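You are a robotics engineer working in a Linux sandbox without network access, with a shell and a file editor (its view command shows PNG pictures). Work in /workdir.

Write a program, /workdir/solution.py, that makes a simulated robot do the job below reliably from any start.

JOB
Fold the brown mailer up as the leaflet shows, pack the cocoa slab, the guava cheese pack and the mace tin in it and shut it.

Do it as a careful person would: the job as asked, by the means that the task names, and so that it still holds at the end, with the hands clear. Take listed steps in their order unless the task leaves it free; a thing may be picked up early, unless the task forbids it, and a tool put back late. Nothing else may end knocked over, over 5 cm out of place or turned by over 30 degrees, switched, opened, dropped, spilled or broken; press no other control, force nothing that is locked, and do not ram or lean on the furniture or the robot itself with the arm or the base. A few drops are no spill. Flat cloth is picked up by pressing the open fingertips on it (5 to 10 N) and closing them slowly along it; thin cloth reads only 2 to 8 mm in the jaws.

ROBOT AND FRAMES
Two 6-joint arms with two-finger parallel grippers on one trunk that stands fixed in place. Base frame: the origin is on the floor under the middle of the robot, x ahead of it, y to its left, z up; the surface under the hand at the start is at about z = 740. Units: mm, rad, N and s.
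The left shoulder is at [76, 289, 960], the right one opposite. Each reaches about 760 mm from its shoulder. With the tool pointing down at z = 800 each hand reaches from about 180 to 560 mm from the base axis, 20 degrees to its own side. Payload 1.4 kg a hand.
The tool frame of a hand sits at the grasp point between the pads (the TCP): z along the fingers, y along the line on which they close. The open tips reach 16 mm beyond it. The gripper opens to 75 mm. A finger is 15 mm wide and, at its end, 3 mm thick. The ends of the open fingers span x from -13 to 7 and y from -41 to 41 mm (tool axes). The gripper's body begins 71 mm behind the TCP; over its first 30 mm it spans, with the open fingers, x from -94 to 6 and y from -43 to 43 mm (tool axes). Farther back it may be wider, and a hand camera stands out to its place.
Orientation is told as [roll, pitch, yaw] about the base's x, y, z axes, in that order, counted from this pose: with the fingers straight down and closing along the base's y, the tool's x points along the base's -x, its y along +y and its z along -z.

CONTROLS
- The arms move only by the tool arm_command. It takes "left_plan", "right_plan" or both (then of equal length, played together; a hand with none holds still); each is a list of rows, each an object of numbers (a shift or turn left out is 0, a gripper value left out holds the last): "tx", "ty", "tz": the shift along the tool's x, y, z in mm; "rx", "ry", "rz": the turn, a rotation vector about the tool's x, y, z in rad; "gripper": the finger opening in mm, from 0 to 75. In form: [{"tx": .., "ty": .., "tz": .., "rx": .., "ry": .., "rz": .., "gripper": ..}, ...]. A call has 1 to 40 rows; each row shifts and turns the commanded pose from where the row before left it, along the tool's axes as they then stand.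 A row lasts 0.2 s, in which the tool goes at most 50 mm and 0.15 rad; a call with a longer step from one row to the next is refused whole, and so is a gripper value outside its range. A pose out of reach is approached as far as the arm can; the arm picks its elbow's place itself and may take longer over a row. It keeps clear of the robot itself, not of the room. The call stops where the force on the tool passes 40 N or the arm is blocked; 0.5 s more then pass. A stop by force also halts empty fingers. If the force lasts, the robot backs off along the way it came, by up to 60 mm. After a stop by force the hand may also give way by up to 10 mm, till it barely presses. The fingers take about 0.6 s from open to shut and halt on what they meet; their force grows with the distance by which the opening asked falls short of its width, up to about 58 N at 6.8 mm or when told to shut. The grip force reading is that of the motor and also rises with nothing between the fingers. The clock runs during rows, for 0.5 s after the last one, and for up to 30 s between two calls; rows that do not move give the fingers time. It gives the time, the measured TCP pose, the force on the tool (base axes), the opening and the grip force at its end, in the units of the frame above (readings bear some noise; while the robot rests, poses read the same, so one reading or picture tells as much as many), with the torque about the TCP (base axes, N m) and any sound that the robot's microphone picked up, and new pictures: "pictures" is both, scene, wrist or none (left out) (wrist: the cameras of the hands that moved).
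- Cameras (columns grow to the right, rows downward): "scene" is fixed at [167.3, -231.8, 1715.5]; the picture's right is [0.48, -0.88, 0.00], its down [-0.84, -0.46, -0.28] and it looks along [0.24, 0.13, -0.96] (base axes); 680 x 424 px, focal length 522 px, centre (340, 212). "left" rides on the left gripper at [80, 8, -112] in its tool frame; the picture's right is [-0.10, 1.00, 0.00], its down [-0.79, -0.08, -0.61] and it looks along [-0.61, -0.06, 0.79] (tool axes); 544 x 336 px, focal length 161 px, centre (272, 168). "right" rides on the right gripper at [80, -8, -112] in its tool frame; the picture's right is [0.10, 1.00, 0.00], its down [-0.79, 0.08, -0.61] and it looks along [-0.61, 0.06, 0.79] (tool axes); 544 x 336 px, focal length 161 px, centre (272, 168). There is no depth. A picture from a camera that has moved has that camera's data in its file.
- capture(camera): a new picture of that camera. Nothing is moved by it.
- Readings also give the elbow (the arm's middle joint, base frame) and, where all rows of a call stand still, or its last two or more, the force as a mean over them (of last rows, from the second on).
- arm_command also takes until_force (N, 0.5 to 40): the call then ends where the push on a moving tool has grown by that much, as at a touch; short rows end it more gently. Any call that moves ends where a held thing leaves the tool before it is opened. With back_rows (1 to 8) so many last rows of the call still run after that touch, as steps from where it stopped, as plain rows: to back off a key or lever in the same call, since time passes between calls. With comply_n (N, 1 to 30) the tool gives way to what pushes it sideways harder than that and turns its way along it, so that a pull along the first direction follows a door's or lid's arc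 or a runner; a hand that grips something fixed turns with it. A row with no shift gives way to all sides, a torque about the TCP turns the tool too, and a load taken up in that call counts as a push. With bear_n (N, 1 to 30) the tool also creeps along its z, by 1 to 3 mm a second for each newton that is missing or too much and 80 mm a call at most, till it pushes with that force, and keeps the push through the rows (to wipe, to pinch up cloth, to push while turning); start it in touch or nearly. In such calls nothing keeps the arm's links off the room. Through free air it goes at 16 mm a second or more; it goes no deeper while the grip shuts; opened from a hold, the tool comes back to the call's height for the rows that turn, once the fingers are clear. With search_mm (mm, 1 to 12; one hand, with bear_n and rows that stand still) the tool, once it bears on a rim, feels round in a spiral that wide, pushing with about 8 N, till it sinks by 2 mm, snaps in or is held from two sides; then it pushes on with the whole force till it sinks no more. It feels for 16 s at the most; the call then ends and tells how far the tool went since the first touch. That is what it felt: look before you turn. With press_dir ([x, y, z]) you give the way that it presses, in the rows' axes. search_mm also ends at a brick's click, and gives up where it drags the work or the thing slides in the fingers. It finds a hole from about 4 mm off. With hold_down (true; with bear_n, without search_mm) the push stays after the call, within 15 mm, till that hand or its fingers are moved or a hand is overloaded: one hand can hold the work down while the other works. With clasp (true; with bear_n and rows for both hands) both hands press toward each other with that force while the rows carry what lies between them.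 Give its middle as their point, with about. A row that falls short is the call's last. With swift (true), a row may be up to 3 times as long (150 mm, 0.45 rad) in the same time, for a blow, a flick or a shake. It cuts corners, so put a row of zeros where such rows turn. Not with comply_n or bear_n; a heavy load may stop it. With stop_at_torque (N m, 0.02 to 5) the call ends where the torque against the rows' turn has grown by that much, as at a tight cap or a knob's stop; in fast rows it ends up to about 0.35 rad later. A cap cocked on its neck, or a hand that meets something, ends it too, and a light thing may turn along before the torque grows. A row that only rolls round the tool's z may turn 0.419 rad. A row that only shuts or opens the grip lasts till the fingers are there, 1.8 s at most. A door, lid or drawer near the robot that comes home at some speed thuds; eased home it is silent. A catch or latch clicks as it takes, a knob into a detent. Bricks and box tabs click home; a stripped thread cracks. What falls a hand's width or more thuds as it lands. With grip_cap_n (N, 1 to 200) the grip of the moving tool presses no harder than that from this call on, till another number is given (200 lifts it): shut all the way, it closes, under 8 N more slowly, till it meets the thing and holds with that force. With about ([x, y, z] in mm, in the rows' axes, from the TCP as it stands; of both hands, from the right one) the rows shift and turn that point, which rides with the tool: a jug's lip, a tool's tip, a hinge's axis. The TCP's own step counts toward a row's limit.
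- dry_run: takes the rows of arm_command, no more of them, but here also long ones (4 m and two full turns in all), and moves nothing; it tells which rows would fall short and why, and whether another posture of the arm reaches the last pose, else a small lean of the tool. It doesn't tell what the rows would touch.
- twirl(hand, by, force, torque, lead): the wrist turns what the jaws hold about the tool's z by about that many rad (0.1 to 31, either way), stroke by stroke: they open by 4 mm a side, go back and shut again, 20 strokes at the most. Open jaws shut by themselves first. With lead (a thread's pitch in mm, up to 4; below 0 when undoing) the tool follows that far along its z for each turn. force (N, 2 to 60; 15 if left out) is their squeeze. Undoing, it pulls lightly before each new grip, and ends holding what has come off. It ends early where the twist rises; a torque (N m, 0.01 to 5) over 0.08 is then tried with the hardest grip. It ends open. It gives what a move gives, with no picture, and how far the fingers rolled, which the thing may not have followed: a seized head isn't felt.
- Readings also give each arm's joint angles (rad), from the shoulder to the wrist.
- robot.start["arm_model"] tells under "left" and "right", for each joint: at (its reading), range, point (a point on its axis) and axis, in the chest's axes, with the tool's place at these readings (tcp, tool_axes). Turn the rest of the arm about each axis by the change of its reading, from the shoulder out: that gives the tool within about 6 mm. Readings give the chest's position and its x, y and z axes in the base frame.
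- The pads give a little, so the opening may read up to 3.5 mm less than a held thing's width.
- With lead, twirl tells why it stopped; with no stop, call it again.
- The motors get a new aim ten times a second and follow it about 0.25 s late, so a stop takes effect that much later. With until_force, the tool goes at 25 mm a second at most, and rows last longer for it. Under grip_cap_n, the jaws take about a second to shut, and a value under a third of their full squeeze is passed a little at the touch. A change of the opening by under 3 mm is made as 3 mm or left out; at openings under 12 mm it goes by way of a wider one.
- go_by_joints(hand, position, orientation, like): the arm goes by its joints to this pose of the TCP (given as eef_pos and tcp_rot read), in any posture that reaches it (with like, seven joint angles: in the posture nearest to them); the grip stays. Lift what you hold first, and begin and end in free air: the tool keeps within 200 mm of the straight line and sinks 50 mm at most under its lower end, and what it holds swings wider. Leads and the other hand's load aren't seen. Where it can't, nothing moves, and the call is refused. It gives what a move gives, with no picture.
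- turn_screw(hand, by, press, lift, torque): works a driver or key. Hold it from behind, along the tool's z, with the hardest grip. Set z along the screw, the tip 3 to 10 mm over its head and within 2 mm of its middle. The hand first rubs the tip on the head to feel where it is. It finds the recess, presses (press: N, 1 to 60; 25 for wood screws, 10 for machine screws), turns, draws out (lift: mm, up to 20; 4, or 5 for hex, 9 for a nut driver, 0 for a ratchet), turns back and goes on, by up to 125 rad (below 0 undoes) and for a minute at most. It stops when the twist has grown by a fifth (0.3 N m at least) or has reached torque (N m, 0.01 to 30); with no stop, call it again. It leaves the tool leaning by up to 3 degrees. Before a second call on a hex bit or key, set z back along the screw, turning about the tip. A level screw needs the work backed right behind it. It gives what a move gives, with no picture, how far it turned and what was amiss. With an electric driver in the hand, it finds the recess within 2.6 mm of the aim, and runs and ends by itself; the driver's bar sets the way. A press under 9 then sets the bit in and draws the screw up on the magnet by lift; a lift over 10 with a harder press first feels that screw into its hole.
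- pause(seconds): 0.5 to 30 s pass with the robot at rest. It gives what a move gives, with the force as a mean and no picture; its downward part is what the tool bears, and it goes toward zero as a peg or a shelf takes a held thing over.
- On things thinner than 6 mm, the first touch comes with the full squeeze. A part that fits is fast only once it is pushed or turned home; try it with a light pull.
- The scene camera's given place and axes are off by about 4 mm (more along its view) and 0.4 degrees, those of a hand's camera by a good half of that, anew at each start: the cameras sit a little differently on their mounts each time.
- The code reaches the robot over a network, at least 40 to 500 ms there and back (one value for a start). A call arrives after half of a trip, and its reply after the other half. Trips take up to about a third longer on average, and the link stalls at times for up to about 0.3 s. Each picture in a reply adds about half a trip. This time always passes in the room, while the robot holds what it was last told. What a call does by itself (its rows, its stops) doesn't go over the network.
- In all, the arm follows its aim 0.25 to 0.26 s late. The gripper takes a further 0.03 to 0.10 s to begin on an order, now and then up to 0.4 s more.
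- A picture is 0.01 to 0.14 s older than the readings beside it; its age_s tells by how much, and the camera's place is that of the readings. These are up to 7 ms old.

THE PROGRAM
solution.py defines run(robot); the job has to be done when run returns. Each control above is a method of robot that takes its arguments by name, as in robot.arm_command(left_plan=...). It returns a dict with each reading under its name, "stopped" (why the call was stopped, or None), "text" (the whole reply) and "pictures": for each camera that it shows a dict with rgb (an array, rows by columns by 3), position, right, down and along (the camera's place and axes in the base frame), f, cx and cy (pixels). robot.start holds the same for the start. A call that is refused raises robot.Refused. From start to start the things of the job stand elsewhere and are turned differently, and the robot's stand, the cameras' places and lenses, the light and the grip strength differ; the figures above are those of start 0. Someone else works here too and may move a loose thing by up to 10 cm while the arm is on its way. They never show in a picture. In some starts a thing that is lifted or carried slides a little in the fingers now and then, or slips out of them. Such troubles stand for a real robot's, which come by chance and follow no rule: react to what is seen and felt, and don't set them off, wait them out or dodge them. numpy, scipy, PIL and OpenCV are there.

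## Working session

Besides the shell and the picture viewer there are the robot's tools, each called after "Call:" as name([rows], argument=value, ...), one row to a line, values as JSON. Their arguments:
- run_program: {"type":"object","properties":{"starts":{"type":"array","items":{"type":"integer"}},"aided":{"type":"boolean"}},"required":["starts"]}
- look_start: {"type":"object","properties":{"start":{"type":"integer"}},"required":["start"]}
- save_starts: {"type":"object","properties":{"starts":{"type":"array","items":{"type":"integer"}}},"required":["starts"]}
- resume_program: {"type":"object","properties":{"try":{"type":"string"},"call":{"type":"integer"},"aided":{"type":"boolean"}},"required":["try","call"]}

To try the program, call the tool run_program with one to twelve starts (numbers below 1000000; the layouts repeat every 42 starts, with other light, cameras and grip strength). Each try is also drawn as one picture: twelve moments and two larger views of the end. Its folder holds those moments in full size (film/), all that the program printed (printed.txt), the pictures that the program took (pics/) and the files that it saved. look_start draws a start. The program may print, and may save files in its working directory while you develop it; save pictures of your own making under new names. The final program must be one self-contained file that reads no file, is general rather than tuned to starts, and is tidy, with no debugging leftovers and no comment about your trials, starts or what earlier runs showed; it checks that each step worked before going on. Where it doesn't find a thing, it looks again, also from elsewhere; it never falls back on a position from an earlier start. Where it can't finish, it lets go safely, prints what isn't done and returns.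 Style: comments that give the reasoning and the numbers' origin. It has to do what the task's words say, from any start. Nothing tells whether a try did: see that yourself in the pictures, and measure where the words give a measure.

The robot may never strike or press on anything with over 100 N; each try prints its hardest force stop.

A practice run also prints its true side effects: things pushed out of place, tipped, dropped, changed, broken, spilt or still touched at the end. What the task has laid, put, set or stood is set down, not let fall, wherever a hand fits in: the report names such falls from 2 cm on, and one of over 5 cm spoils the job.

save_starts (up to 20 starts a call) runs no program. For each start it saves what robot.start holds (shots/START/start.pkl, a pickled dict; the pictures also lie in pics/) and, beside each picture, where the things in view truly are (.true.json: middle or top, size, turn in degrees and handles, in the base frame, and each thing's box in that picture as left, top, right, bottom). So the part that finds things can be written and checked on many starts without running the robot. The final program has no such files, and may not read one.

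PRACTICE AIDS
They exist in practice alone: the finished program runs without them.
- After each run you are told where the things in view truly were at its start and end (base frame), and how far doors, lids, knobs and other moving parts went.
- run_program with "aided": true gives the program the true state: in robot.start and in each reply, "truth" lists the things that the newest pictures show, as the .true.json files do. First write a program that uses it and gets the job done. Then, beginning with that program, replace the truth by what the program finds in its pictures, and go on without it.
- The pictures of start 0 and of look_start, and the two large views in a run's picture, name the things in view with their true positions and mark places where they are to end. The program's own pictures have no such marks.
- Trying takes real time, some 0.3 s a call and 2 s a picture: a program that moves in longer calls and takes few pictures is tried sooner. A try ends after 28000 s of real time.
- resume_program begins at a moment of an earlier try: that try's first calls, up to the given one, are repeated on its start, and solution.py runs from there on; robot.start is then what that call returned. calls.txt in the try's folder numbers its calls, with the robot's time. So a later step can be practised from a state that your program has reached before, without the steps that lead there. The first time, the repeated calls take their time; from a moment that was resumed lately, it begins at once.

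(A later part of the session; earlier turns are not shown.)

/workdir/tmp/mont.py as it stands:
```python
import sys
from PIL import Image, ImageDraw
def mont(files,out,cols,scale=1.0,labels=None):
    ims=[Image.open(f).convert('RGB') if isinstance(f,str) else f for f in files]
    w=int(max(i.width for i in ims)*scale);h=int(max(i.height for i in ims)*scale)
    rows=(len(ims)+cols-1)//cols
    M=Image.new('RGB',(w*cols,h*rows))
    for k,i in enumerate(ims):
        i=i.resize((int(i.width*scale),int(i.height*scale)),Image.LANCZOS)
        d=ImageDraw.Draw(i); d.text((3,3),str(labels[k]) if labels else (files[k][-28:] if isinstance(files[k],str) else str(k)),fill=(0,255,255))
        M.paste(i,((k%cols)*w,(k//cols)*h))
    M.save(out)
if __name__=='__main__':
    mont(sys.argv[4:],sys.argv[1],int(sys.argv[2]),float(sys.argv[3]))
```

View /workdir/tmp/a.png

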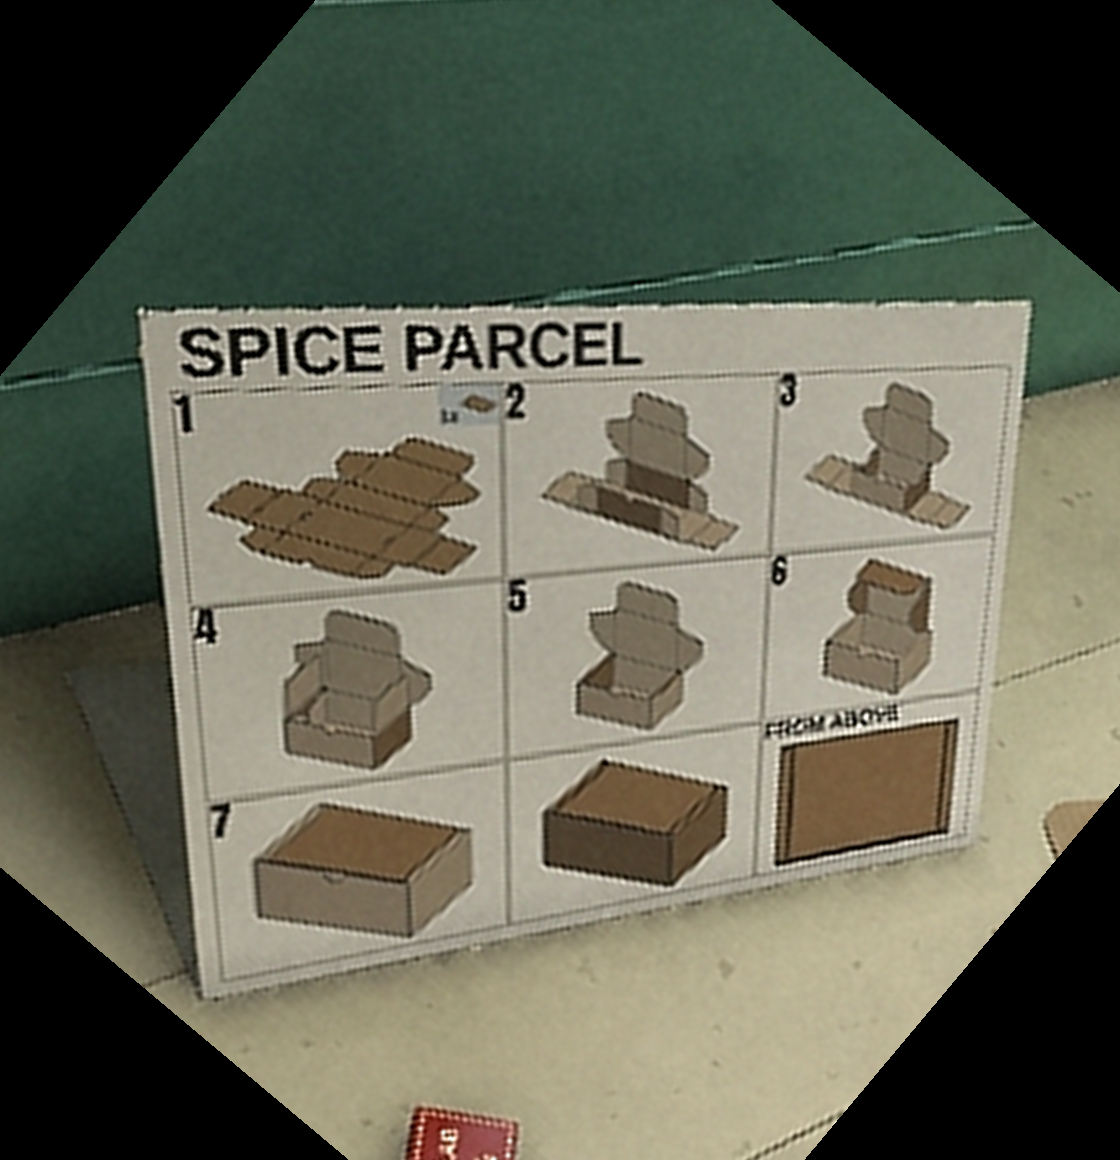

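View /workdir/tmp/b.png

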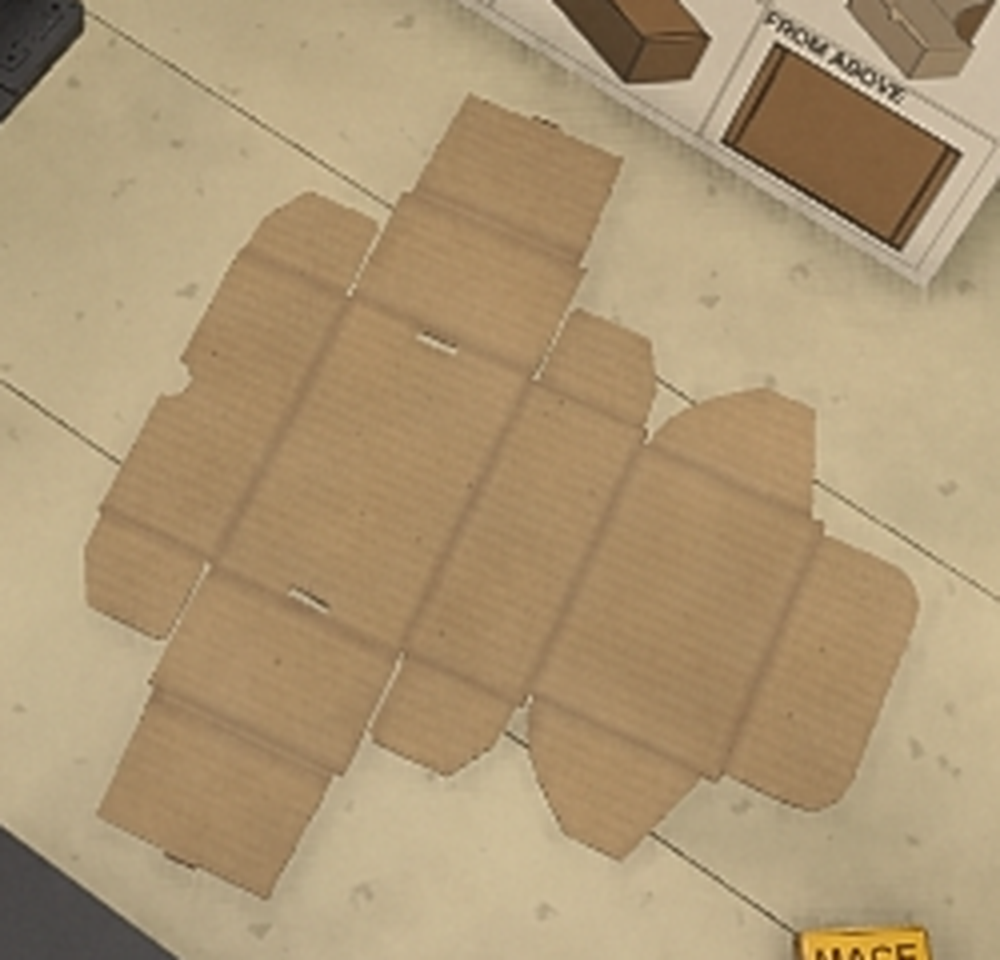

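```bash
cd /workdir; cat > tmp/geom.py <<'E'
import json,numpy as np,collections
acc=collections.defaultdict(lambda: collections.defaultdict(list))
for s in range(42):
    T={}
    for c in ['scene','left','right']:
        for t in json.load(open(f'shots/{s}/pics/000_{c}.true.json'))['things']: T[t['name']]=t
    m=T['brown mailer']; a=np.radians(m['yaw']); c0=np.array(m['centre'])
    # refine yaw from far pivots
    R=np.array([[np.cos(a),-np.sin(a),0],[np.sin(a),np.cos(a),0],[0,0,1]])
    for n,t in T.items():
        if n.startswith('brown mailer '):
            for k in ['centre','pivot','top']:
                if k in t: acc[n][k].append(R.T@(np.array(t[k])-c0))
            if 'handles' in t: acc[n]['h'].append(R.T@(np.array(t['handles'][0])-c0))
            if 'axis' in t: acc[n]['axis'].append(R.T@np.array(t['axis']))
            if 'shut_open' in t: acc[n]['so'].append(t['shut_open'])
for n in sorted(acc):
    print(n,len(acc[n]['centre']),{k:np.round(np.mean(v,0),1).tolist() for k,v in acc[n].items() if len(v)})
E
python3 tmp/geom.py; python3 -c "
import json,pickle,numpy as np
for s in range(42):
    d=pickle.load(open(f'shots/{s}/start.pkl','rb')); p=d['pictures']['scene']
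    print(s,np.round(p['position']),np.round(p['along'],2),p['f'],p['rgb'].shape,d['pictures']['left']['f'],d['pictures']['right']['f'],d['left_eef_pos'],d['right_eef_pos'],d['chest position'])
"; python3 -c "import mujoco" ; pip list 2>/dev/null
```

```text
brown mailer back wall 38 {'centre': [0.0, 84.2, 0.0], 'pivot': [-0.0, 51.5, 0.0], 'axis': [1.0, 0.0, 0.0], 'so': [90.0, 0.0]}
brown mailer front wall 31 {'centre': [0.0, -83.5, 0.0], 'pivot': [0.1, -51.4, 0.0], 'axis': [-1.0, -0.0, 0.0], 'so': [90.0, 0.0]}
brown mailer inside 0 {'top': [0.0, 4.0, 2.0]}
brown mailer left back ear 26 {'centre': [-102.7, 82.5, 0.0], 'pivot': [-79.8, 84.8, 0.0], 'h': [-119.3, 78.8, 0.0], 'axis': [-0.0, 1.0, 0.0], 'so': [90.0, 0.0]}
brown mailer left front ear 31 {'centre': [-102.5, -82.6, 0.0], 'pivot': [-79.8, -84.8, 0.0], 'h': [-119.3, -78.8, 0.0], 'axis': [-0.0, 1.0, 0.0], 'so': [90.0, 0.0]}
brown mailer left inner wall 30 {'centre': [-186.8, 0.0, 0.0], 'pivot': [-155.0, 0.0, 0.0], 'h': [-211.1, 0.0, 0.0], 'axis': [-0.0, 1.0, 0.0], 'so': [90.0, 0.0]}
brown mailer left lid wing 21 {'centre': [-95.9, 166.0, 0.0], 'pivot': [-72.1, 164.8, 0.0], 'h': [-120.0, 175.6, 0.0], 'axis': [-0.0, 1.0, 0.0], 'so': [90.0, 0.0]}
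brown mailer left outer wall 35 {'centre': [-116.0, 0.0, 0.0], 'pivot': [-83.3, 0.1, 0.0], 'axis': [-0.0, 1.0, 0.0], 'so': [90.0, 0.0]}
brown mailer left wall top 33 {'centre': [-151.8, 0.0, 0.0], 'pivot': [-148.3, 0.1, 0.0], 'axis': [-0.0, 1.0, 0.0], 'so': [90.0, 0.0]}
brown mailer lid 22 {'centre': [-0.0, 166.4, 0.0], 'pivot': [0.1, 116.5, 0.0], 'axis': [1.0, 0.0, 0.0], 'so': [90.0, 0.0]}
brown mailer right back ear 31 {'centre': [102.7, 82.5, 0.0], 'pivot': [79.9, 84.7, 0.0], 'h': [119.5, 78.7, 0.0], 'axis': [0.0, -1.0, 0.0], 'so': [90.0, 0.0]}
brown mailer right front ear 27 {'centre': [102.5, -82.5, 0.0], 'pivot': [79.9, -84.7, 0.0], 'h': [119.4, -78.7, 0.0], 'axis': [0.0, -1.0, 0.0], 'so': [90.0, 0.0]}
brown mailer right inner wall 31 {'centre': [186.7, -0.2, 0.0], 'pivot': [155.1, -0.0, 0.0], 'h': [211.2, -0.0, 0.0], 'axis': [0.0, -1.0, 0.0], 'so': [90.0, 0.0]}
brown mailer right lid wing 24 {'centre': [95.8, 166.1, 0.0], 'pivot': [72.0, 164.8, 0.0], 'h': [120.0, 175.7, 0.0], 'axis': [0.0, -1.0, 0.0], 'so': [90.0, 0.0]}
brown mailer right outer wall 33 {'centre': [116.0, -0.0, 0.0], 'pivot': [83.3, -0.0, 0.0], 'axis': [0.0, -1.0, 0.0], 'so': [90.0, 0.0]}
brown mailer right wall top 32 {'centre': [152.0, 0.0, 0.0], 'pivot': [148.3, -0.0, 0.0], 'axis': [0.0, -1.0, 0.0], 'so': [90.0, 0.0]}
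brown mailer tuck flap 17 {'centre': [-0.0, 244.9, 0.0], 'pivot': [0.1, 216.0, 0.0], 'h': [0.1, 266.2, 0.0], 'axis': [1.0, 0.0, 0.0], 'so': [90.0, 0.0]}
0 [ 167. -232. 1716.] [ 0.24  0.13 -0.96] 522.0 (424, 680, 3) 160.7 160.7 [322.7, 88.7, 950.6] [368.7, -229.6, 950.1] [-0.2, 0.1, 960.0]
1 [ 139. -100. 1845.] [ 0.27  0.04 -0.96] 462.3 (424, 680, 3) 160.7 160.7 [295.4, 409.6, 1009.9] [320.3, -231.2, 979.5] [-0.1, 0.1, 959.7]
2 [ 196. -165. 1796.] [ 0.17  0.14 -0.98] 514.6 (424, 680, 3) 160.7 160.7 [265.4, 62.2, 1004.0] [338.7, -277.9, 951.1] [0.2, -0.2, 960.0]
3 [ 3.360e+02 -1.000e+00  1.847e+03] [ 0.12  0.01 -0.99] 477.7 (424, 680, 3) 160.7 160.7 [259.1, 463.1, 1005.2] [314.3, -108.3, 951.1] [0.2, -0.1, 960.2]
4 [  77. -227. 1860.] [ 0.3   0.22 -0.93] 582.5 (424, 680, 3) 160.7 160.7 [342.4, 194.9, 951.9] [345.8, -502.3, 949.0] [0.0, 0.1, 960.1]
5 [ 247.  216. 1819.] [ 0.17 -0.06 -0.98] 301.2 (424, 680, 3) 160.7 160.7 [282.6, 180.0, 1012.8] [269.6, -33.6, 951.6] [-0.0, 0.1, 960.0]
6 [  60.  126. 2165.] [ 0.17 -0.25 -0.95] 582.5 (424, 680, 3) 160.7 160.7 [271.5, 28.1, 952.2] [326.4, -221.4, 951.9] [0.0, -0.1, 960.0]
7 [ 228.  521. 1623.] [ 0.19 -0.66 -0.72] 529.8 (424, 680, 3) 160.7 160.7 [315.4, 357.1, 949.5] [306.8, -377.5, 952.3] [-0.0, -0.2, 960.1]
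8 [  60.  261. 2094.] [ 0.19 -0.09 -0.98] 531.4 (424, 680, 3) 160.7 160.7 [306.3, 248.3, 1006.7] [269.1, 3.8, 949.9] [-0.0, -0.1, 959.9]
9 [  -67. -1012.  1693.] [ 0.42  0.65 -0.63] 582.5 (424, 680, 3) 160.7 160.7 [271.1, 35.9, 990.3] [280.4, -277.7, 998.5] [-0.1, 0.1, 960.2]
10 [ 276.  324. 1796.] [-0.04 -0.19 -0.98] 414.0 (424, 680, 3) 160.7 160.7 [304.2, 251.5, 993.1] [263.5, -61.7, 951.3] [-0.0, -0.1, 960.0]
11 [ 397.   44. 1830.] [ 0.1  -0.05 -0.99] 369.3 (424, 680, 3) 160.7 160.7 [269.2, 42.1, 952.1] [372.7, -201.8, 949.8] [0.0, -0.3, 959.8]
12 [ 126.  436. 2088.] [ 0.23 -0.36 -0.91] 582.5 (424, 680, 3) 160.7 160.7 [326.2, 224.1, 952.2] [325.7, -74.6, 951.9] [-0.1, 0.3, 960.0]
13 [ 236. -137. 1766.] [ 0.23  0.22 -0.95] 582.5 (424, 680, 3) 160.7 160.7 [320.7, 231.8, 950.7] [269.5, -44.3, 950.3] [0.0, 0.2, 959.7]
14 [ 280.   82. 1829.] [ 0.17 -0.1  -0.98] 402.1 (424, 680, 3) 160.7 160.7 [369.3, 458.5, 951.3] [292.7, -263.2, 952.1] [0.1, 0.2, 959.9]
15 [ 295.  159. 1783.] [ 0.22 -0.17 -0.96] 564.3 (424, 680, 3) 160.7 160.7 [315.9, 112.2, 951.6] [295.9, -154.2, 997.1] [0.0, -0.1, 960.1]
16 [  31.  170. 2145.] [ 0.23 -0.23 -0.95] 582.5 (424, 680, 3) 160.7 160.7 [292.8, 164.7, 987.8] [260.9, -80.9, 1002.1] [-0.1, -0.1, 960.1]
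17 [ 370. -436. 1761.] [ 0.02  0.35 -0.94] 369.8 (424, 680, 3) 160.7 160.7 [296.1, 155.0, 1017.2] [309.6, -125.0, 976.6] [-0.0, -0.1, 960.1]
18 [ 248. -218. 1767.] [ 0.13  0.15 -0.98] 514.0 (424, 680, 3) 160.7 160.7 [267.9, 49.5, 952.3] [322.4, -227.2, 991.2] [0.1, 0.1, 959.9]
19 [ 130.   27. 1707.] [ 0.24 -0.17 -0.96] 451.4 (424, 680, 3) 160.7 160.7 [273.7, 10.8, 953.0] [286.1, -271.8, 981.5] [0.1, 0.0, 960.1]
20 [ 262. -109. 1744.] [ 0.15  0.21 -0.97] 526.8 (424, 680, 3) 160.7 160.7 [326.8, 273.9, 978.9] [267.6, -48.3, 952.2] [0.1, -0.0, 960.1]
21 [ 219. -134. 1848.] [ 0.11  0.05 -0.99] 373.9 (424, 680, 3) 160.7 160.7 [348.2, 181.5, 951.3] [301.9, -143.1, 992.3] [-0.3, 0.2, 960.1]
22 [ 116.   71. 2113.] [ 0.3  -0.03 -0.95] 582.5 (424, 680, 3) 160.7 160.7 [360.3, 162.0, 951.6] [322.3, -86.6, 951.0] [-0.0, 0.0, 959.8]
23 [ 266.  121. 1796.] [ 0.23 -0.22 -0.95] 404.2 (424, 680, 3) 160.7 160.7 [267.3, 54.5, 952.9] [330.1, -217.0, 951.9] [-0.1, -0.1, 959.9]
24 [ 278.   61. 1790.] [ 0.22 -0.02 -0.97] 527.5 (424, 680, 3) 160.7 160.7 [287.2, 164.8, 1002.2] [268.7, -48.8, 951.4] [-0.0, -0.1, 959.9]
25 [ 150.  295. 2114.] [ 0.25 -0.16 -0.95] 582.5 (424, 680, 3) 160.7 160.7 [215.1, 513.1, 987.6] [270.9, -36.2, 951.3] [0.0, -0.1, 960.2]
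26 [ 237.  -86. 1856.] [ 0.07 -0.01 -1.  ] 371.0 (424, 680, 3) 160.7 160.7 [312.1, 115.6, 952.4] [356.9, -167.9, 951.1] [0.1, -0.0, 959.9]
27 [ 225.    5. 1776.] [ 0.26 -0.22 -0.94] 582.5 (424, 680, 3) 160.7 160.7 [270.5, -30.4, 953.8] [291.2, -351.1, 1025.2] [0.0, 0.2, 960.1]
28 [ 121.  -93. 2092.] [ 0.24  0.03 -0.97] 582.5 (424, 680, 3) 160.7 160.7 [317.7, 106.0, 973.2] [360.1, -163.9, 949.8] [-0.1, -0.1, 960.1]
29 [ 104.  150. 1815.] [ 0.16 -0.18 -0.97] 471.4 (424, 680, 3) 160.7 160.7 [287.5, 428.1, 951.1] [342.0, -195.9, 951.3] [-0.1, 0.1, 960.0]
30 [ 172.  202. 1729.] [ 0.35 -0.15 -0.92] 528.5 (424, 680, 3) 160.7 160.7 [286.4, 172.2, 1025.7] [323.6, -84.1, 951.4] [-0.1, 0.1, 959.6]
31 [ 290.  187. 1750.] [ 0.19 -0.16 -0.97] 533.9 (424, 680, 3) 160.7 160.7 [342.6, 193.9, 951.8] [262.2, -73.9, 1010.6] [-0.0, -0.0, 960.1]
32 [ 170.  -93. 1783.] [ 0.2   0.08 -0.98] 439.5 (424, 680, 3) 160.7 160.7 [303.0, 137.0, 1003.1] [322.2, -88.5, 950.5] [-0.1, -0.2, 959.8]
33 [ 229. -351. 1845.] [ 0.12  0.14 -0.98] 319.3 (424, 680, 3) 160.7 160.7 [273.3, 10.4, 953.3] [300.7, -331.8, 997.9] [-0.0, 0.1, 960.1]
34 [  52.   51. 2099.] [ 0.28  0.   -0.96] 582.5 (424, 680, 3) 160.7 160.7 [303.1, 255.0, 1002.7] [320.7, -90.5, 950.5] [0.1, -0.0, 959.9]
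35 [ 382.  372. 1789.] [ 0.13 -0.36 -0.92] 385.3 (424, 680, 3) 160.7 160.7 [347.0, 500.3, 952.5] [288.3, -167.9, 995.6] [0.1, -0.0, 959.9]
36 [ -26.   60. 1806.] [ 0.34 -0.   -0.94] 501.6 (424, 680, 3) 160.7 160.7 [352.5, 181.0, 952.7] [359.1, -162.5, 951.3] [0.0, 0.1, 959.8]
37 [  46. 1060. 2286.] [ 0.15 -0.54 -0.83] 582.5 (424, 680, 3) 160.7 160.7 [290.3, 165.3, 1006.3] [266.7, -55.4, 951.3] [0.0, 0.1, 959.9]
38 [ 268.  198. 1827.] [ 0.18 -0.15 -0.97] 390.2 (424, 680, 3) 160.7 160.7 [283.5, 275.0, 951.4] [271.0, -25.3, 951.8] [0.2, 0.1, 960.1]
39 [ 325.  -42. 1779.] [ 0.04 -0.11 -0.99] 380.5 (424, 680, 3) 160.7 160.7 [270.7, 39.8, 953.0] [313.8, -238.4, 951.9] [-0.1, 0.2, 960.0]
40 [  97.  -18. 2162.] [ 0.28  0.   -0.96] 582.5 (424, 680, 3) 160.7 160.7 [300.0, 148.6, 1006.0] [302.2, -142.0, 972.9] [-0.1, -0.2, 960.0]
41 [ 203. -118. 1771.] [ 0.16  0.15 -0.98] 536.2 (424, 680, 3) 160.7 160.7 [359.4, 160.8, 950.5] [308.0, -126.8, 986.4] [0.0, 0.2, 960.0]
```

```bash
cd /workdir; python3 tmp/mont.py tmp/m1.png 4 0.7 $(for i in $(seq 12 27); do echo shots/$i/pics/000_scene.png; done); python3 tmp/mont.py tmp/m2.png 4 0.7 $(for i in $(seq 28 41); do echo shots/$i/pics/000_scene.png; done)
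```

```text
(no output)
```

View /workdir/tmp/m1.png

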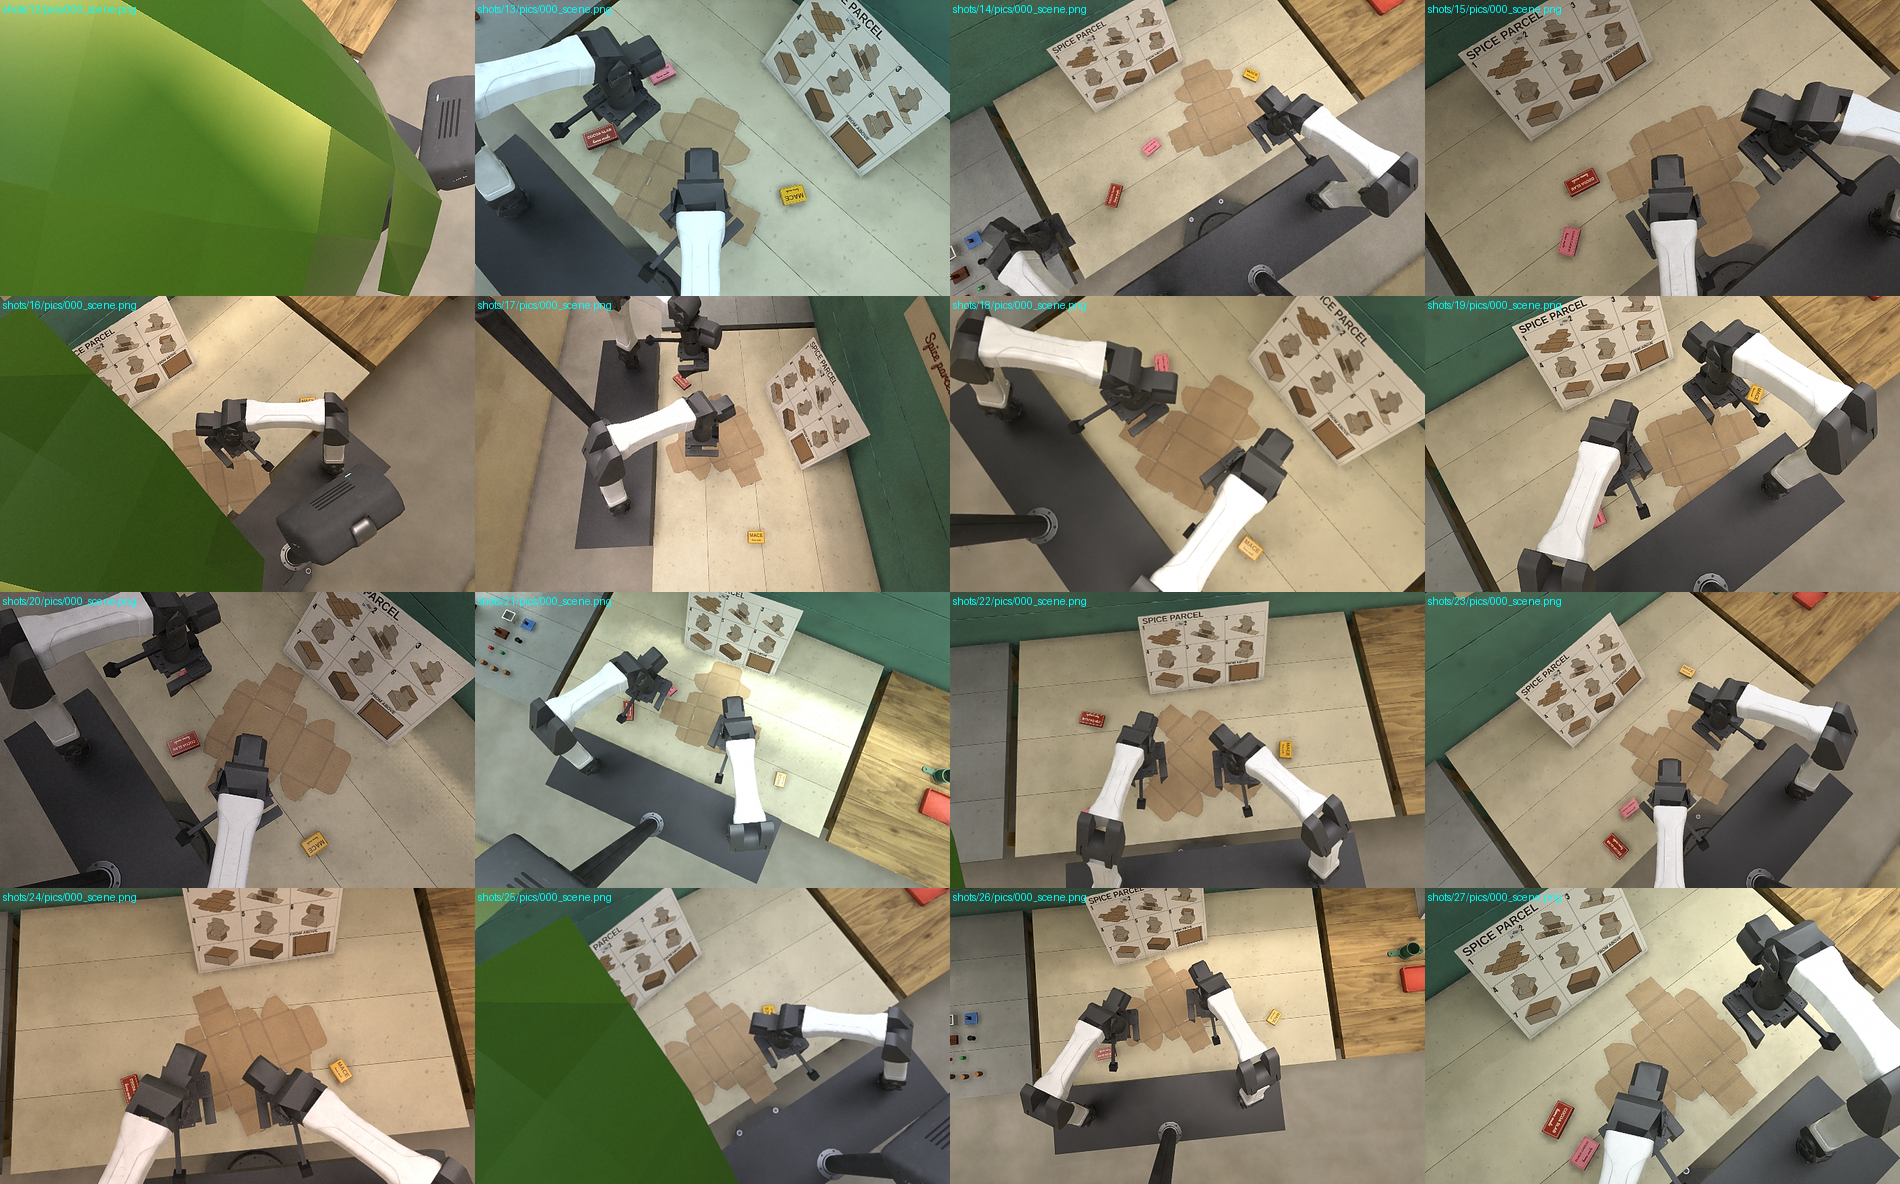

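View /workdir/tmp/m2.png

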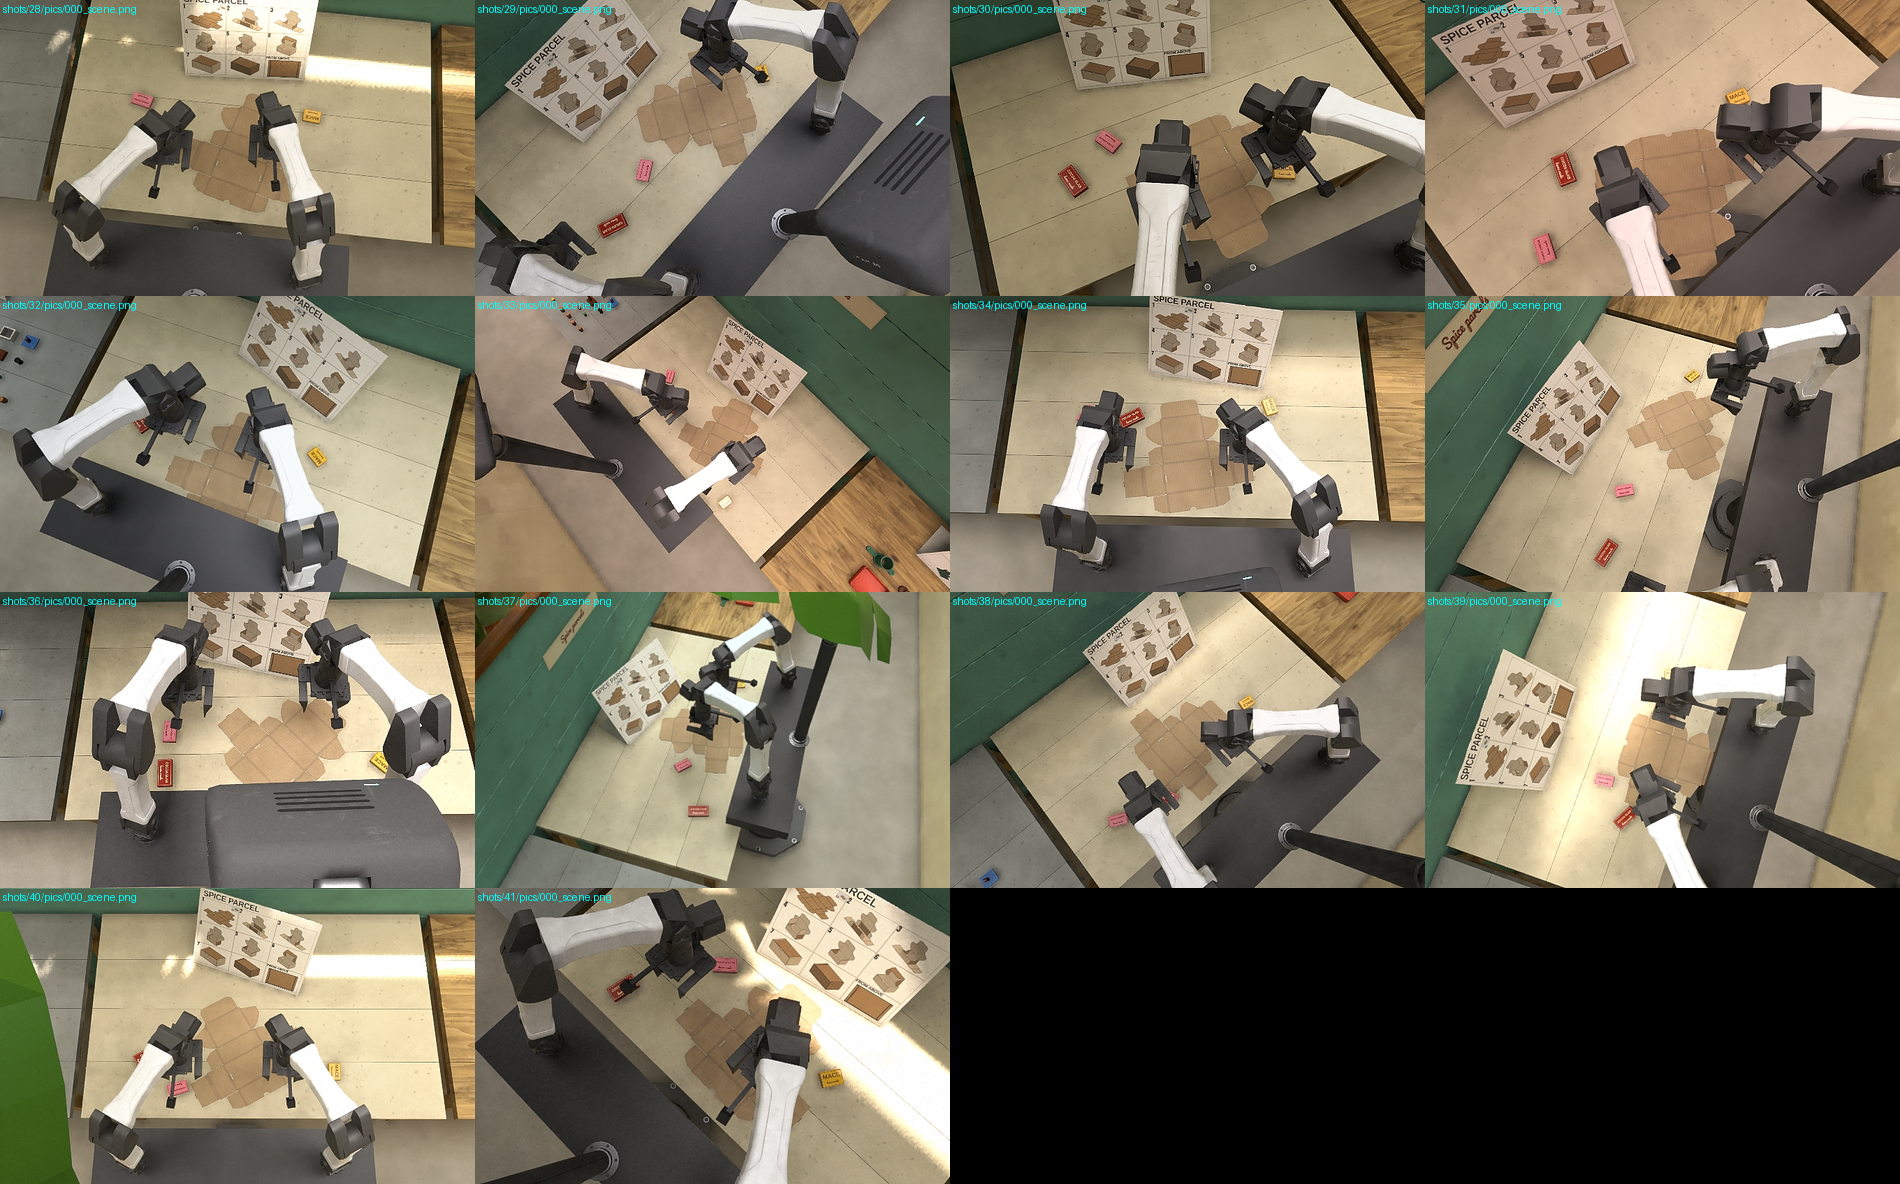

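Call:
run_program(starts=[0], aided=true)

```text
start 0: the program ran to its end; ended at 29 s after 35 calls; force stops 0; side effects: none; picture: runs/005_start0/film.png
truly, at the start (base frame, mm): brown mailer middle [368.0, -138.0, 741.0], turned -95.0 degrees; cocoa slab middle [374.0, 203.0, 748.0], turned 108.0 degrees; brown mailer inside top [372.0, -138.0, 743.0], turned -95.0 degrees; guava cheese pack middle [599.0, 133.0, 748.0], turned -77.0 degrees; mace tin middle [545.0, -402.0, 748.0], turned 166.0 degrees; brown mailer right outer wall middle [357.0, -253.0, 741.0], turned to -0.0 degrees (shut 90.0, open 0.0); brown mailer right wall top middle [354.0, -289.0, 741.0], turned to -0.0 degrees (shut 90.0, open 0.0); brown mailer right back ear middle [441.0, -247.0, 741.0], turned to 0.0 degrees (shut 90.0, open 0.0); brown mailer left inner wall middle [384.0, 48.0, 741.0], turned to -0.0 degrees (shut 90.0, open 0.0); brown mailer right front ear middle [276.0, -233.0, 741.0], turned to -0.0 degrees (shut 90.0, open 0.0); brown mailer left wall top middle [381.0, 13.0, 741.0], turned to -0.0 degrees (shut 90.0, open 0.0); brown mailer right inner wall middle [351.0, -324.0, 741.0], turned to -0.0 degrees (shut 90.0, open 0.0); brown mailer back wall middle [451.0, -145.0, 741.0], turned to -0.0 degrees (shut 90.0, open 0.0); brown mailer left front ear middle [295.0, -28.0, 741.0], turned to -0.0 degrees (shut 90.0, open 0.0); brown mailer left outer wall middle [378.0, -22.0, 741.0], turned to -0.0 degrees (shut 90.0, open 0.0); brown mailer front wall middle [284.0, -130.0, 741.0], turned to 0.0 degrees (shut 90.0, open 0.0)
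truly, at the end (base frame, mm): brown mailer middle [368.0, -138.0, 741.0], turned -95.0 degrees; cocoa slab middle [374.0, 203.0, 748.0], turned 108.0 degrees; brown mailer inside top [372.0, -138.0, 743.0], turned -95.0 degrees; guava cheese pack middle [599.0, 133.0, 748.0], turned -77.0 degrees; mace tin middle [545.0, -402.0, 748.0], turned 166.0 degrees; brown mailer right outer wall middle [357.0, -253.0, 741.0], turned to -0.0 degrees (shut 90.0, open 0.0); brown mailer right wall top middle [354.0, -289.0, 741.0], turned to -0.0 degrees (shut 90.0, open 0.0); brown mailer left inner wall middle [384.0, 48.0, 741.0], turned to -0.0 degrees (shut 90.0, open 0.0); brown mailer right back ear middle [441.0, -247.0, 741.0], turned to 0.0 degrees (shut 90.0, open 0.0); brown mailer right front ear middle [276.0, -233.0, 741.0], turned to -0.0 degrees (shut 90.0, open 0.0); brown mailer left wall top middle [381.0, 13.0, 741.0], turned to -0.0 degrees (shut 90.0, open 0.0); brown mailer right inner wall middle [351.0, -324.0, 741.0], turned to -0.0 degrees (shut 90.0, open 0.0); brown mailer back wall middle [451.0, -145.0, 741.0], turned to -0.0 degrees (shut 90.0, open 0.0); brown mailer left front ear middle [295.0, -28.0, 741.0], turned to -0.0 degrees (shut 90.0, open 0.0); brown mailer left outer wall middle [378.0, -22.0, 741.0], turned to -0.0 degrees (shut 90.0, open 0.0); brown mailer front wall middle [284.0, -130.0, 741.0], turned to 0.0 degrees (shut 90.0, open 0.0)
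truly, parts that move: brown mailer right outer wall turns from 90 (shut) to 0 (open) degrees: -0 at the start, -0 to -0 on the way, -0 at the end; brown mailer right wall top turns from 90 (shut) to 0 (open) degrees: -0 at the start, -0 to -0 on the way, -0 at the end; brown mailer right back ear turns from 90 (shut) to 0 (open) degrees: 0 at the start, 0 to 0 on the way, 0 at the end; brown mailer left inner wall turns from 90 (shut) to 0 (open) degrees: -0 at the start, -0 to -0 on the way, -0 at the end; brown mailer right front ear turns from 90 (shut) to 0 (open) degrees: -0 at the start, -0 to -0 on the way, -0 at the end; brown mailer left wall top turns from 90 (shut) to 0 (open) degrees: -0 at the start, -0 to -0 on the way, -0 at the end; brown mailer right inner wall turns from 90 (shut) to 0 (open) degrees: -0 at the start, -0 to -0 on the way, -0 at the end; brown mailer back wall turns from 90 (shut) to 0 (open) degrees: -0 at the start, -0 to -0 on the way, -0 at the end
-229.6, 950.1] [0.0, 0.025, -0.002] [-0.1, 0.5, -0.5] None
19.3 [322.4, 89.6, 951.0] [0.004, -0.004, -0.002] [-1.2, 2.0, -0.9] [368.8, -229.6, 950.1] [0.0, 0.025, -0.002] [-0.1, 0.9, -0.1] None
20.1 [331.5, 88.6, 950.7] [0.004, -0.004, 0.0] [-1.9, 1.2, -1.6] [368.8, -229.7, 950.1] [0.0, 0.025, -0.002] [-0.2, -0.7, -0.2] None
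20.9 [341.6, 89.0, 951.0] [0.005, -0.004, 0.0] [-2.1, 1.2, -0.7] [368.8, -229.6, 950.1] [0.0, 0.025, -0.002] [1.1, -0.5, 0.0] None
21.7 [351.5, 89.0, 951.4] [0.005, -0.004, 0.002] [-3.4, 2.6, -0.6] [368.8, -229.7, 950.1] [0.0, 0.025, -0.002] [0.4, 0.5, 0.2] None
22.5 [360.5, 88.2, 951.6] [0.005, -0.002, 0.0] [-6.1, 2.9, -2.3] [368.8, -229.7, 950.1] [0.0, 0.025, -0.002] [-0.1, 0.4, -0.1] None
23.3 [353.5, 90.3, 948.4] [0.01, 0.007, 0.0] [1.8, -1.2, 0.0] [368.8, -229.7, 950.1] [0.0, 0.025, -0.002] [-0.6, 1.4, 0.1] None
24.1 [342.8, 89.8, 949.6] [0.009, 0.004, -0.002] [0.5, -0.5, -0.7] [368.8, -229.7, 950.1] [0.0, 0.025, -0.002] [1.9, 0.1, 0.8] None
24.9 [332.4, 89.7, 949.0] [0.01, 0.005, -0.004] [1.1, -0.9, 0.8] [368.8, -229.6, 950.1] [0.0, 0.025, -0.002] [0.8, -0.4, -0.1] None
25.6 [322.6, 89.5, 949.7] [0.009, 0.004, -0.002] [2.8, -0.9, 1.6] [368.8, -229.7, 950.1] [0.0, 0.025, -0.002] [1.0, -0.3, 0.3] None
23.83208465576172
left hand would fall short: row 1 (row 1: joint 4 at its end (1 is at the shoulder); short by 396.0 mm and 0.0 rad; no clear posture reaches the last pose from here) dict_keys(['stopped', 'text', 'left hand would fall short', 'truth', 'pictures'])
time_s: 28.3
left_eef_pos: [322.6, 89.8, 899.9]
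left_tcp_rot: [-0.002, 0.01, -1.492]
left_force: [-1.5, 1.3, -0.8]
left_torque: [0.01, -0.05, 0.07]
left_finger_gap: 75.0
left_gripper_force: 0.1
left_joint angles: [0.766, 0.412, 0.0, 1.648, 1.091, 1.576, -0.728]
left_elbow: [150.8, 213.2, 1202.0]
right_eef_pos: [368.3, -229.8, 900.1]
right_tcp_rot: [0.023, 0.005, 1.494]
right_force: [4.6, 0.8, 0.1]
right_torque: [0.0, 0.1, 0.0]
right_finger_gap: 75.0
right_gripper_force: 0.0
right_joint angles: [0.349, 0.291, 0.0, 1.813, 1.059, 1.566, -1.145]
right_elbow: [149.9, -266.9, 1213.0]
left joints allow a turn about the tool's z of: [1.222, -2.967]
right joints allow a turn about the tool's z of: [3.316, -0.873]
chest position: [-0.2, 0.1, 960.0]
chest axes: [[1.0, 0.0, 0.0], [0.0, 1.0, 0.0], [0.0, 0.0, 1.0]]
27.591755628585815
taken dict_keys(['stopped', 'text', 'taken', 'truth', 'pictures'])
28.118977546691895
['NOTES.md', 'shots', 'solution.py', 'tmp', 'pics', 'start0', 'runs']
```

View /workdir/runs/005_start0/film.png

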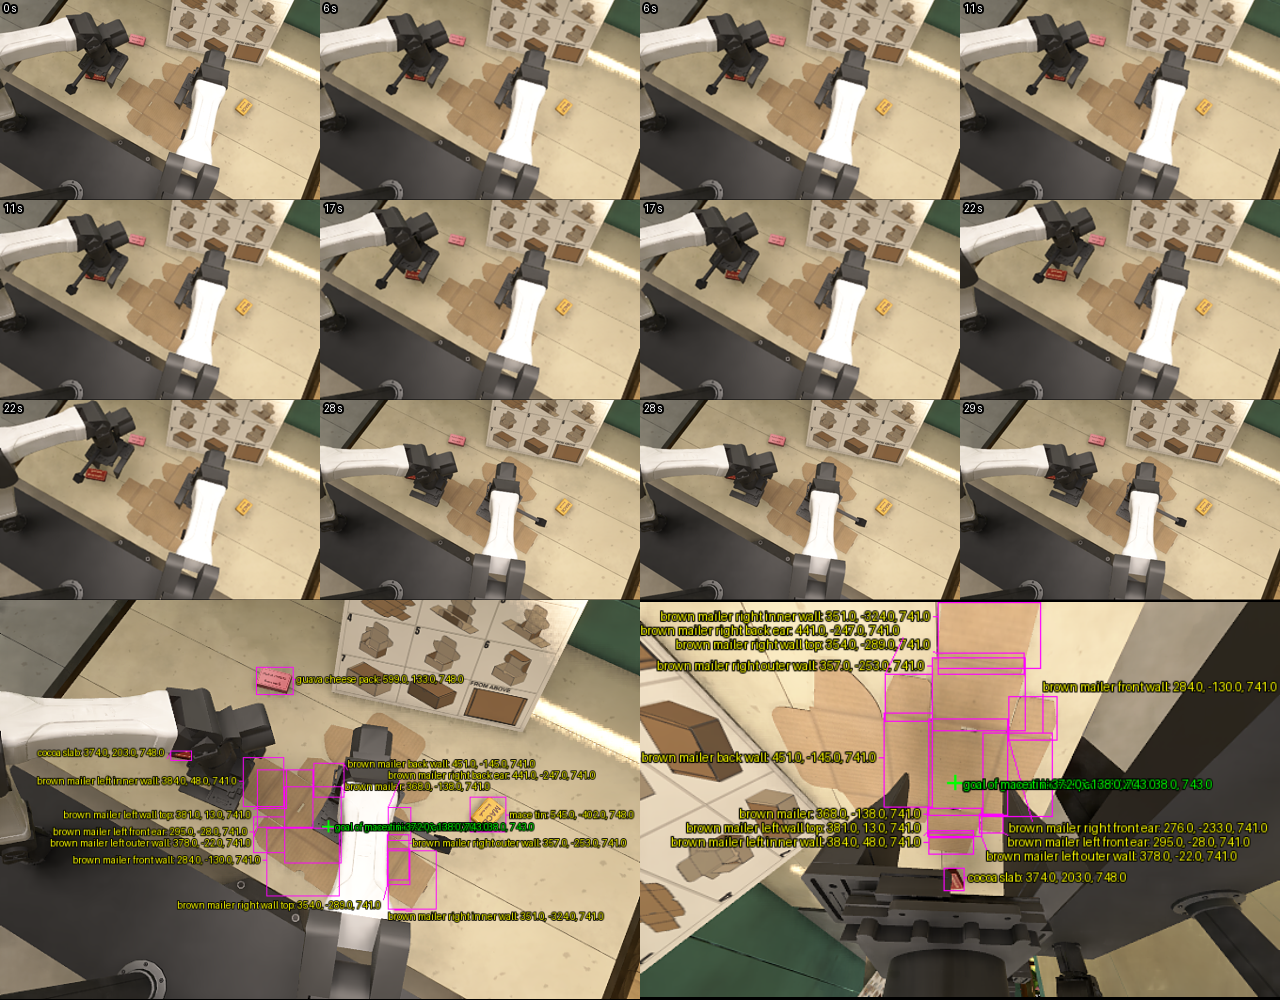

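```bash
cd /workdir
cat > lib.py <<'E'
import numpy as np, pickle, os
from scipy.spatial.transform import Rotation as Rot
R0=np.diag([-1.,1,-1]); D=np.pi/180
def rv(v): return Rot.from_rotvec(np.asarray(v,float)).as_matrix()
def lg(R): return Rot.from_matrix(R).as_rotvec()
def Rz(a): return rv([0,0,a])
def Rx(a): return rv([a,0,0])
def Ry(a): return rv([0,a,0])
def rpy(r): return Rot.from_euler('xyz',r).as_matrix()@R0
def torpy(R): return Rot.from_matrix(R@R0).as_euler('xyz')
def A(*a): return np.array(a,float)
class Kin:
    def __init__(s,m,chest=(0,0,960)):
        k=[0,1,3,4,5,6]
        s.at=np.array(m['at'])[k]; s.rng=np.array(m['range'])[k]; s.pt=np.array(m['point'])[k]+chest
        s.ax=np.array(m['axis'])[k]; s.ax/=np.linalg.norm(s.ax,axis=1)[:,None]
        s.p=np.array(m['tcp'])+chest; U,_,V=np.linalg.svd(np.array(m['tool_axes']).T); s.R=U@V
        s.K=[np.array([[0,-a[2],a[1]],[a[2],0,-a[0]],[-a[1],a[0],0]]) for a in s.ax]
    def fk(s,q,full=False):
        R=np.eye(3); t=np.zeros(3); P=[];X=[]
        for i in range(6):
            P.append(R@s.pt[i]+t); X.append(R@s.ax[i])
            a=q[i]-s.at[i]; Q=np.eye(3)+np.sin(a)*s.K[i]+(1-np.cos(a))*s.K[i]@s.K[i]
            t=t+R@(s.pt[i]-Q@s.pt[i]); R=R@Q
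        p=R@s.p+t
        return (p,R@s.R,np.array(P),np.array(X)) if full else (p,R@s.R)
    def jac(s,q):
        p,R,P,X=s.fk(q,True); return np.vstack([np.cross(X,p-P).T,X.T])
    def ik(s,p,R,q=None,n=40):
        q=np.array(s.at if q is None else q)
        for _ in range(n):
            p0,Rr,P,X=s.fk(q,True); e=np.r_[p-p0,200*lg(R@Rr.T)]
            if np.linalg.norm(e)<.05: break
            J=np.vstack([np.cross(X,p0-P).T,200*X.T])
            dq=np.linalg.solve(J.T@J+20*np.eye(6),J.T@e); dq*=min(1,.4/np.abs(dq).max())
            q=np.clip(q+dq,s.rng[:,0],s.rng[:,1])
        return q,np.linalg.norm(e)
class Bot:
    def __init__(s,robot,cmd=None):
        s.rb=robot; s.r=robot.start; s.log=[]; s.n=0; s.pics={}
        s.cmd=cmd or {h:s.pose(h) for h in('left','right')}
        s.f=open('log.txt','w'); s.keep(s.r,'start')
    def say(s,*a): print(*a,file=s.f); s.f.flush()
    def pose(s,h): return np.array(s.r[h+'_eef_pos']),rpy(s.r[h+'_tcp_rot'])
    def keep(s,r,tag):
        if 'left_eef_pos' in r: s.r=r
        s.pics.update(r.get('pictures') or {})
        if 'truth' in r: s.truth={t['name'].replace('brown mailer ',''):t for t in r['truth']}
        d=dict(r); d['tag']=tag; d['cmd']={h:(v[0].copy(),v[1].copy()) for h,v in s.cmd.items()}; d['state']=s.r if 'left_eef_pos' not in r else None
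        if d['state']: d['state']={k:v for k,v in d['state'].items() if k!='pictures'}
        with open('log.pkl','ab') as f: pickle.dump(d,f)
        s.n+=1
    def move(s,left=None,right=None,v=120,w=.6,tag='',**kw):
        """left/right: lists of (p,R[,grip]) waypoints of equal length"""
        W={h:x for h,x in(('left',left),('right',right)) if x is not None}
        W={h:(x if isinstance(x,list) else [x]) for h,x in W.items()}
        cur=dict(s.cmd); rows={h:[] for h in W}; poses={h:[] for h in W}
        for k in range(len(next(iter(W.values())))):
            n=1
            for h in W:
                p,R=W[h][k][:2]
                n=max(n,int(np.ceil(np.linalg.norm(p-cur[h][0])/(v*.2)-1e-6)),int(np.ceil(np.linalg.norm(lg(cur[h][1].T@R))/(w*.2)-1e-6)))
            for h in W:
                p,R=W[h][k][:2]; p0,Ra=cur[h]; r=lg(Ra.T@R)/n; d=(p-p0)/n
                for i in range(n):
                    t=Ra.T@d; row=dict(zip(('tx','ty','tz','rx','ry','rz'),map(float,np.r_[t,r])))
                    if len(W[h][k])>2 and W[h][k][2] is not None and i==0: row['gripper']=float(W[h][k][2])
                    Ra=Ra@rv(r); rows[h].append(row); poses[h].append((p0+d*(i+1),Ra))
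                cur[h]=(np.array(p,float),R)
        N=len(next(iter(rows.values()))); pics=kw.pop('pictures',None)
        for i in range(0,N,40):
            k=dict(kw)
            if pics and i+40>=N: k['pictures']=pics
            r=s.rb.arm_command(**{h+'_plan':rows[h][i:i+40] for h in W},**k)
            for h in W: s.cmd[h]=poses[h][min(i+40,N)-1]
            s.keep(r,tag)
            s.say(f"#{s.n-1} t={r['time_s']} {tag}",*[f"{h[0]}: p={r[h+'_eef_pos']} e={np.round(s.cmd[h][0]-r[h+'_eef_pos'],1).tolist()} F={r[h+'_force']} g={r[h+'_finger_gap']}" for h in W],r['stopped'] or '',{k:v for k,v in r.items() if 'sound' in k or 'short' in k} or '')
            if r['stopped']:
                for h in W: s.cmd[h]=s.pose(h)
                break
        return r
    def cap(s,c,tag=''):
        r=s.rb.capture(camera=c); s.keep(r,tag); return r['pictures'][c]
    def angles(s): return ' '.join(f"{''.join(w[0] for w in n.split()) if ' ' in n else n}={t['now']:.0f}" for n,t in sorted(s.truth.items()) if 'now' in t)
def load(d):
    L=[]
    with open(d+'/log.pkl','rb') as f:
        while True:
            try: L.append(pickle.load(f))
            except EOFError: return L
E
cat > solution.py <<'E'
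import sys; sys.path.insert(0,'/workdir')
from lib import *
def run(robot):
    b=Bot(robot)
    Rr=Rz(60*D)@Ry(-80*D)@R0
    b.move(left=(A(420,130,930),Rz(-30*D)@R0),right=(A(330,-60,960),Rr),v=150,w=.7,pictures='both')
    b.move(left=(A(385,45,870),Rz(-30*D)@R0,0),v=150,w=.7); b.cap('right'); b.cap('left')
    b.move(left=(A(385,45,870),Rz(-30*D)@R0,75),v=150,w=.7); b.cap('right')
    b.move(left=(A(385,45,870),Rz(60*D)@R0,75),v=150,w=.7); b.cap('right')
    b.move(left=(A(385,45,870),Rz(60*D)@R0,0),v=150,w=.7); b.cap('right')
E
```

```text
(no output)
```

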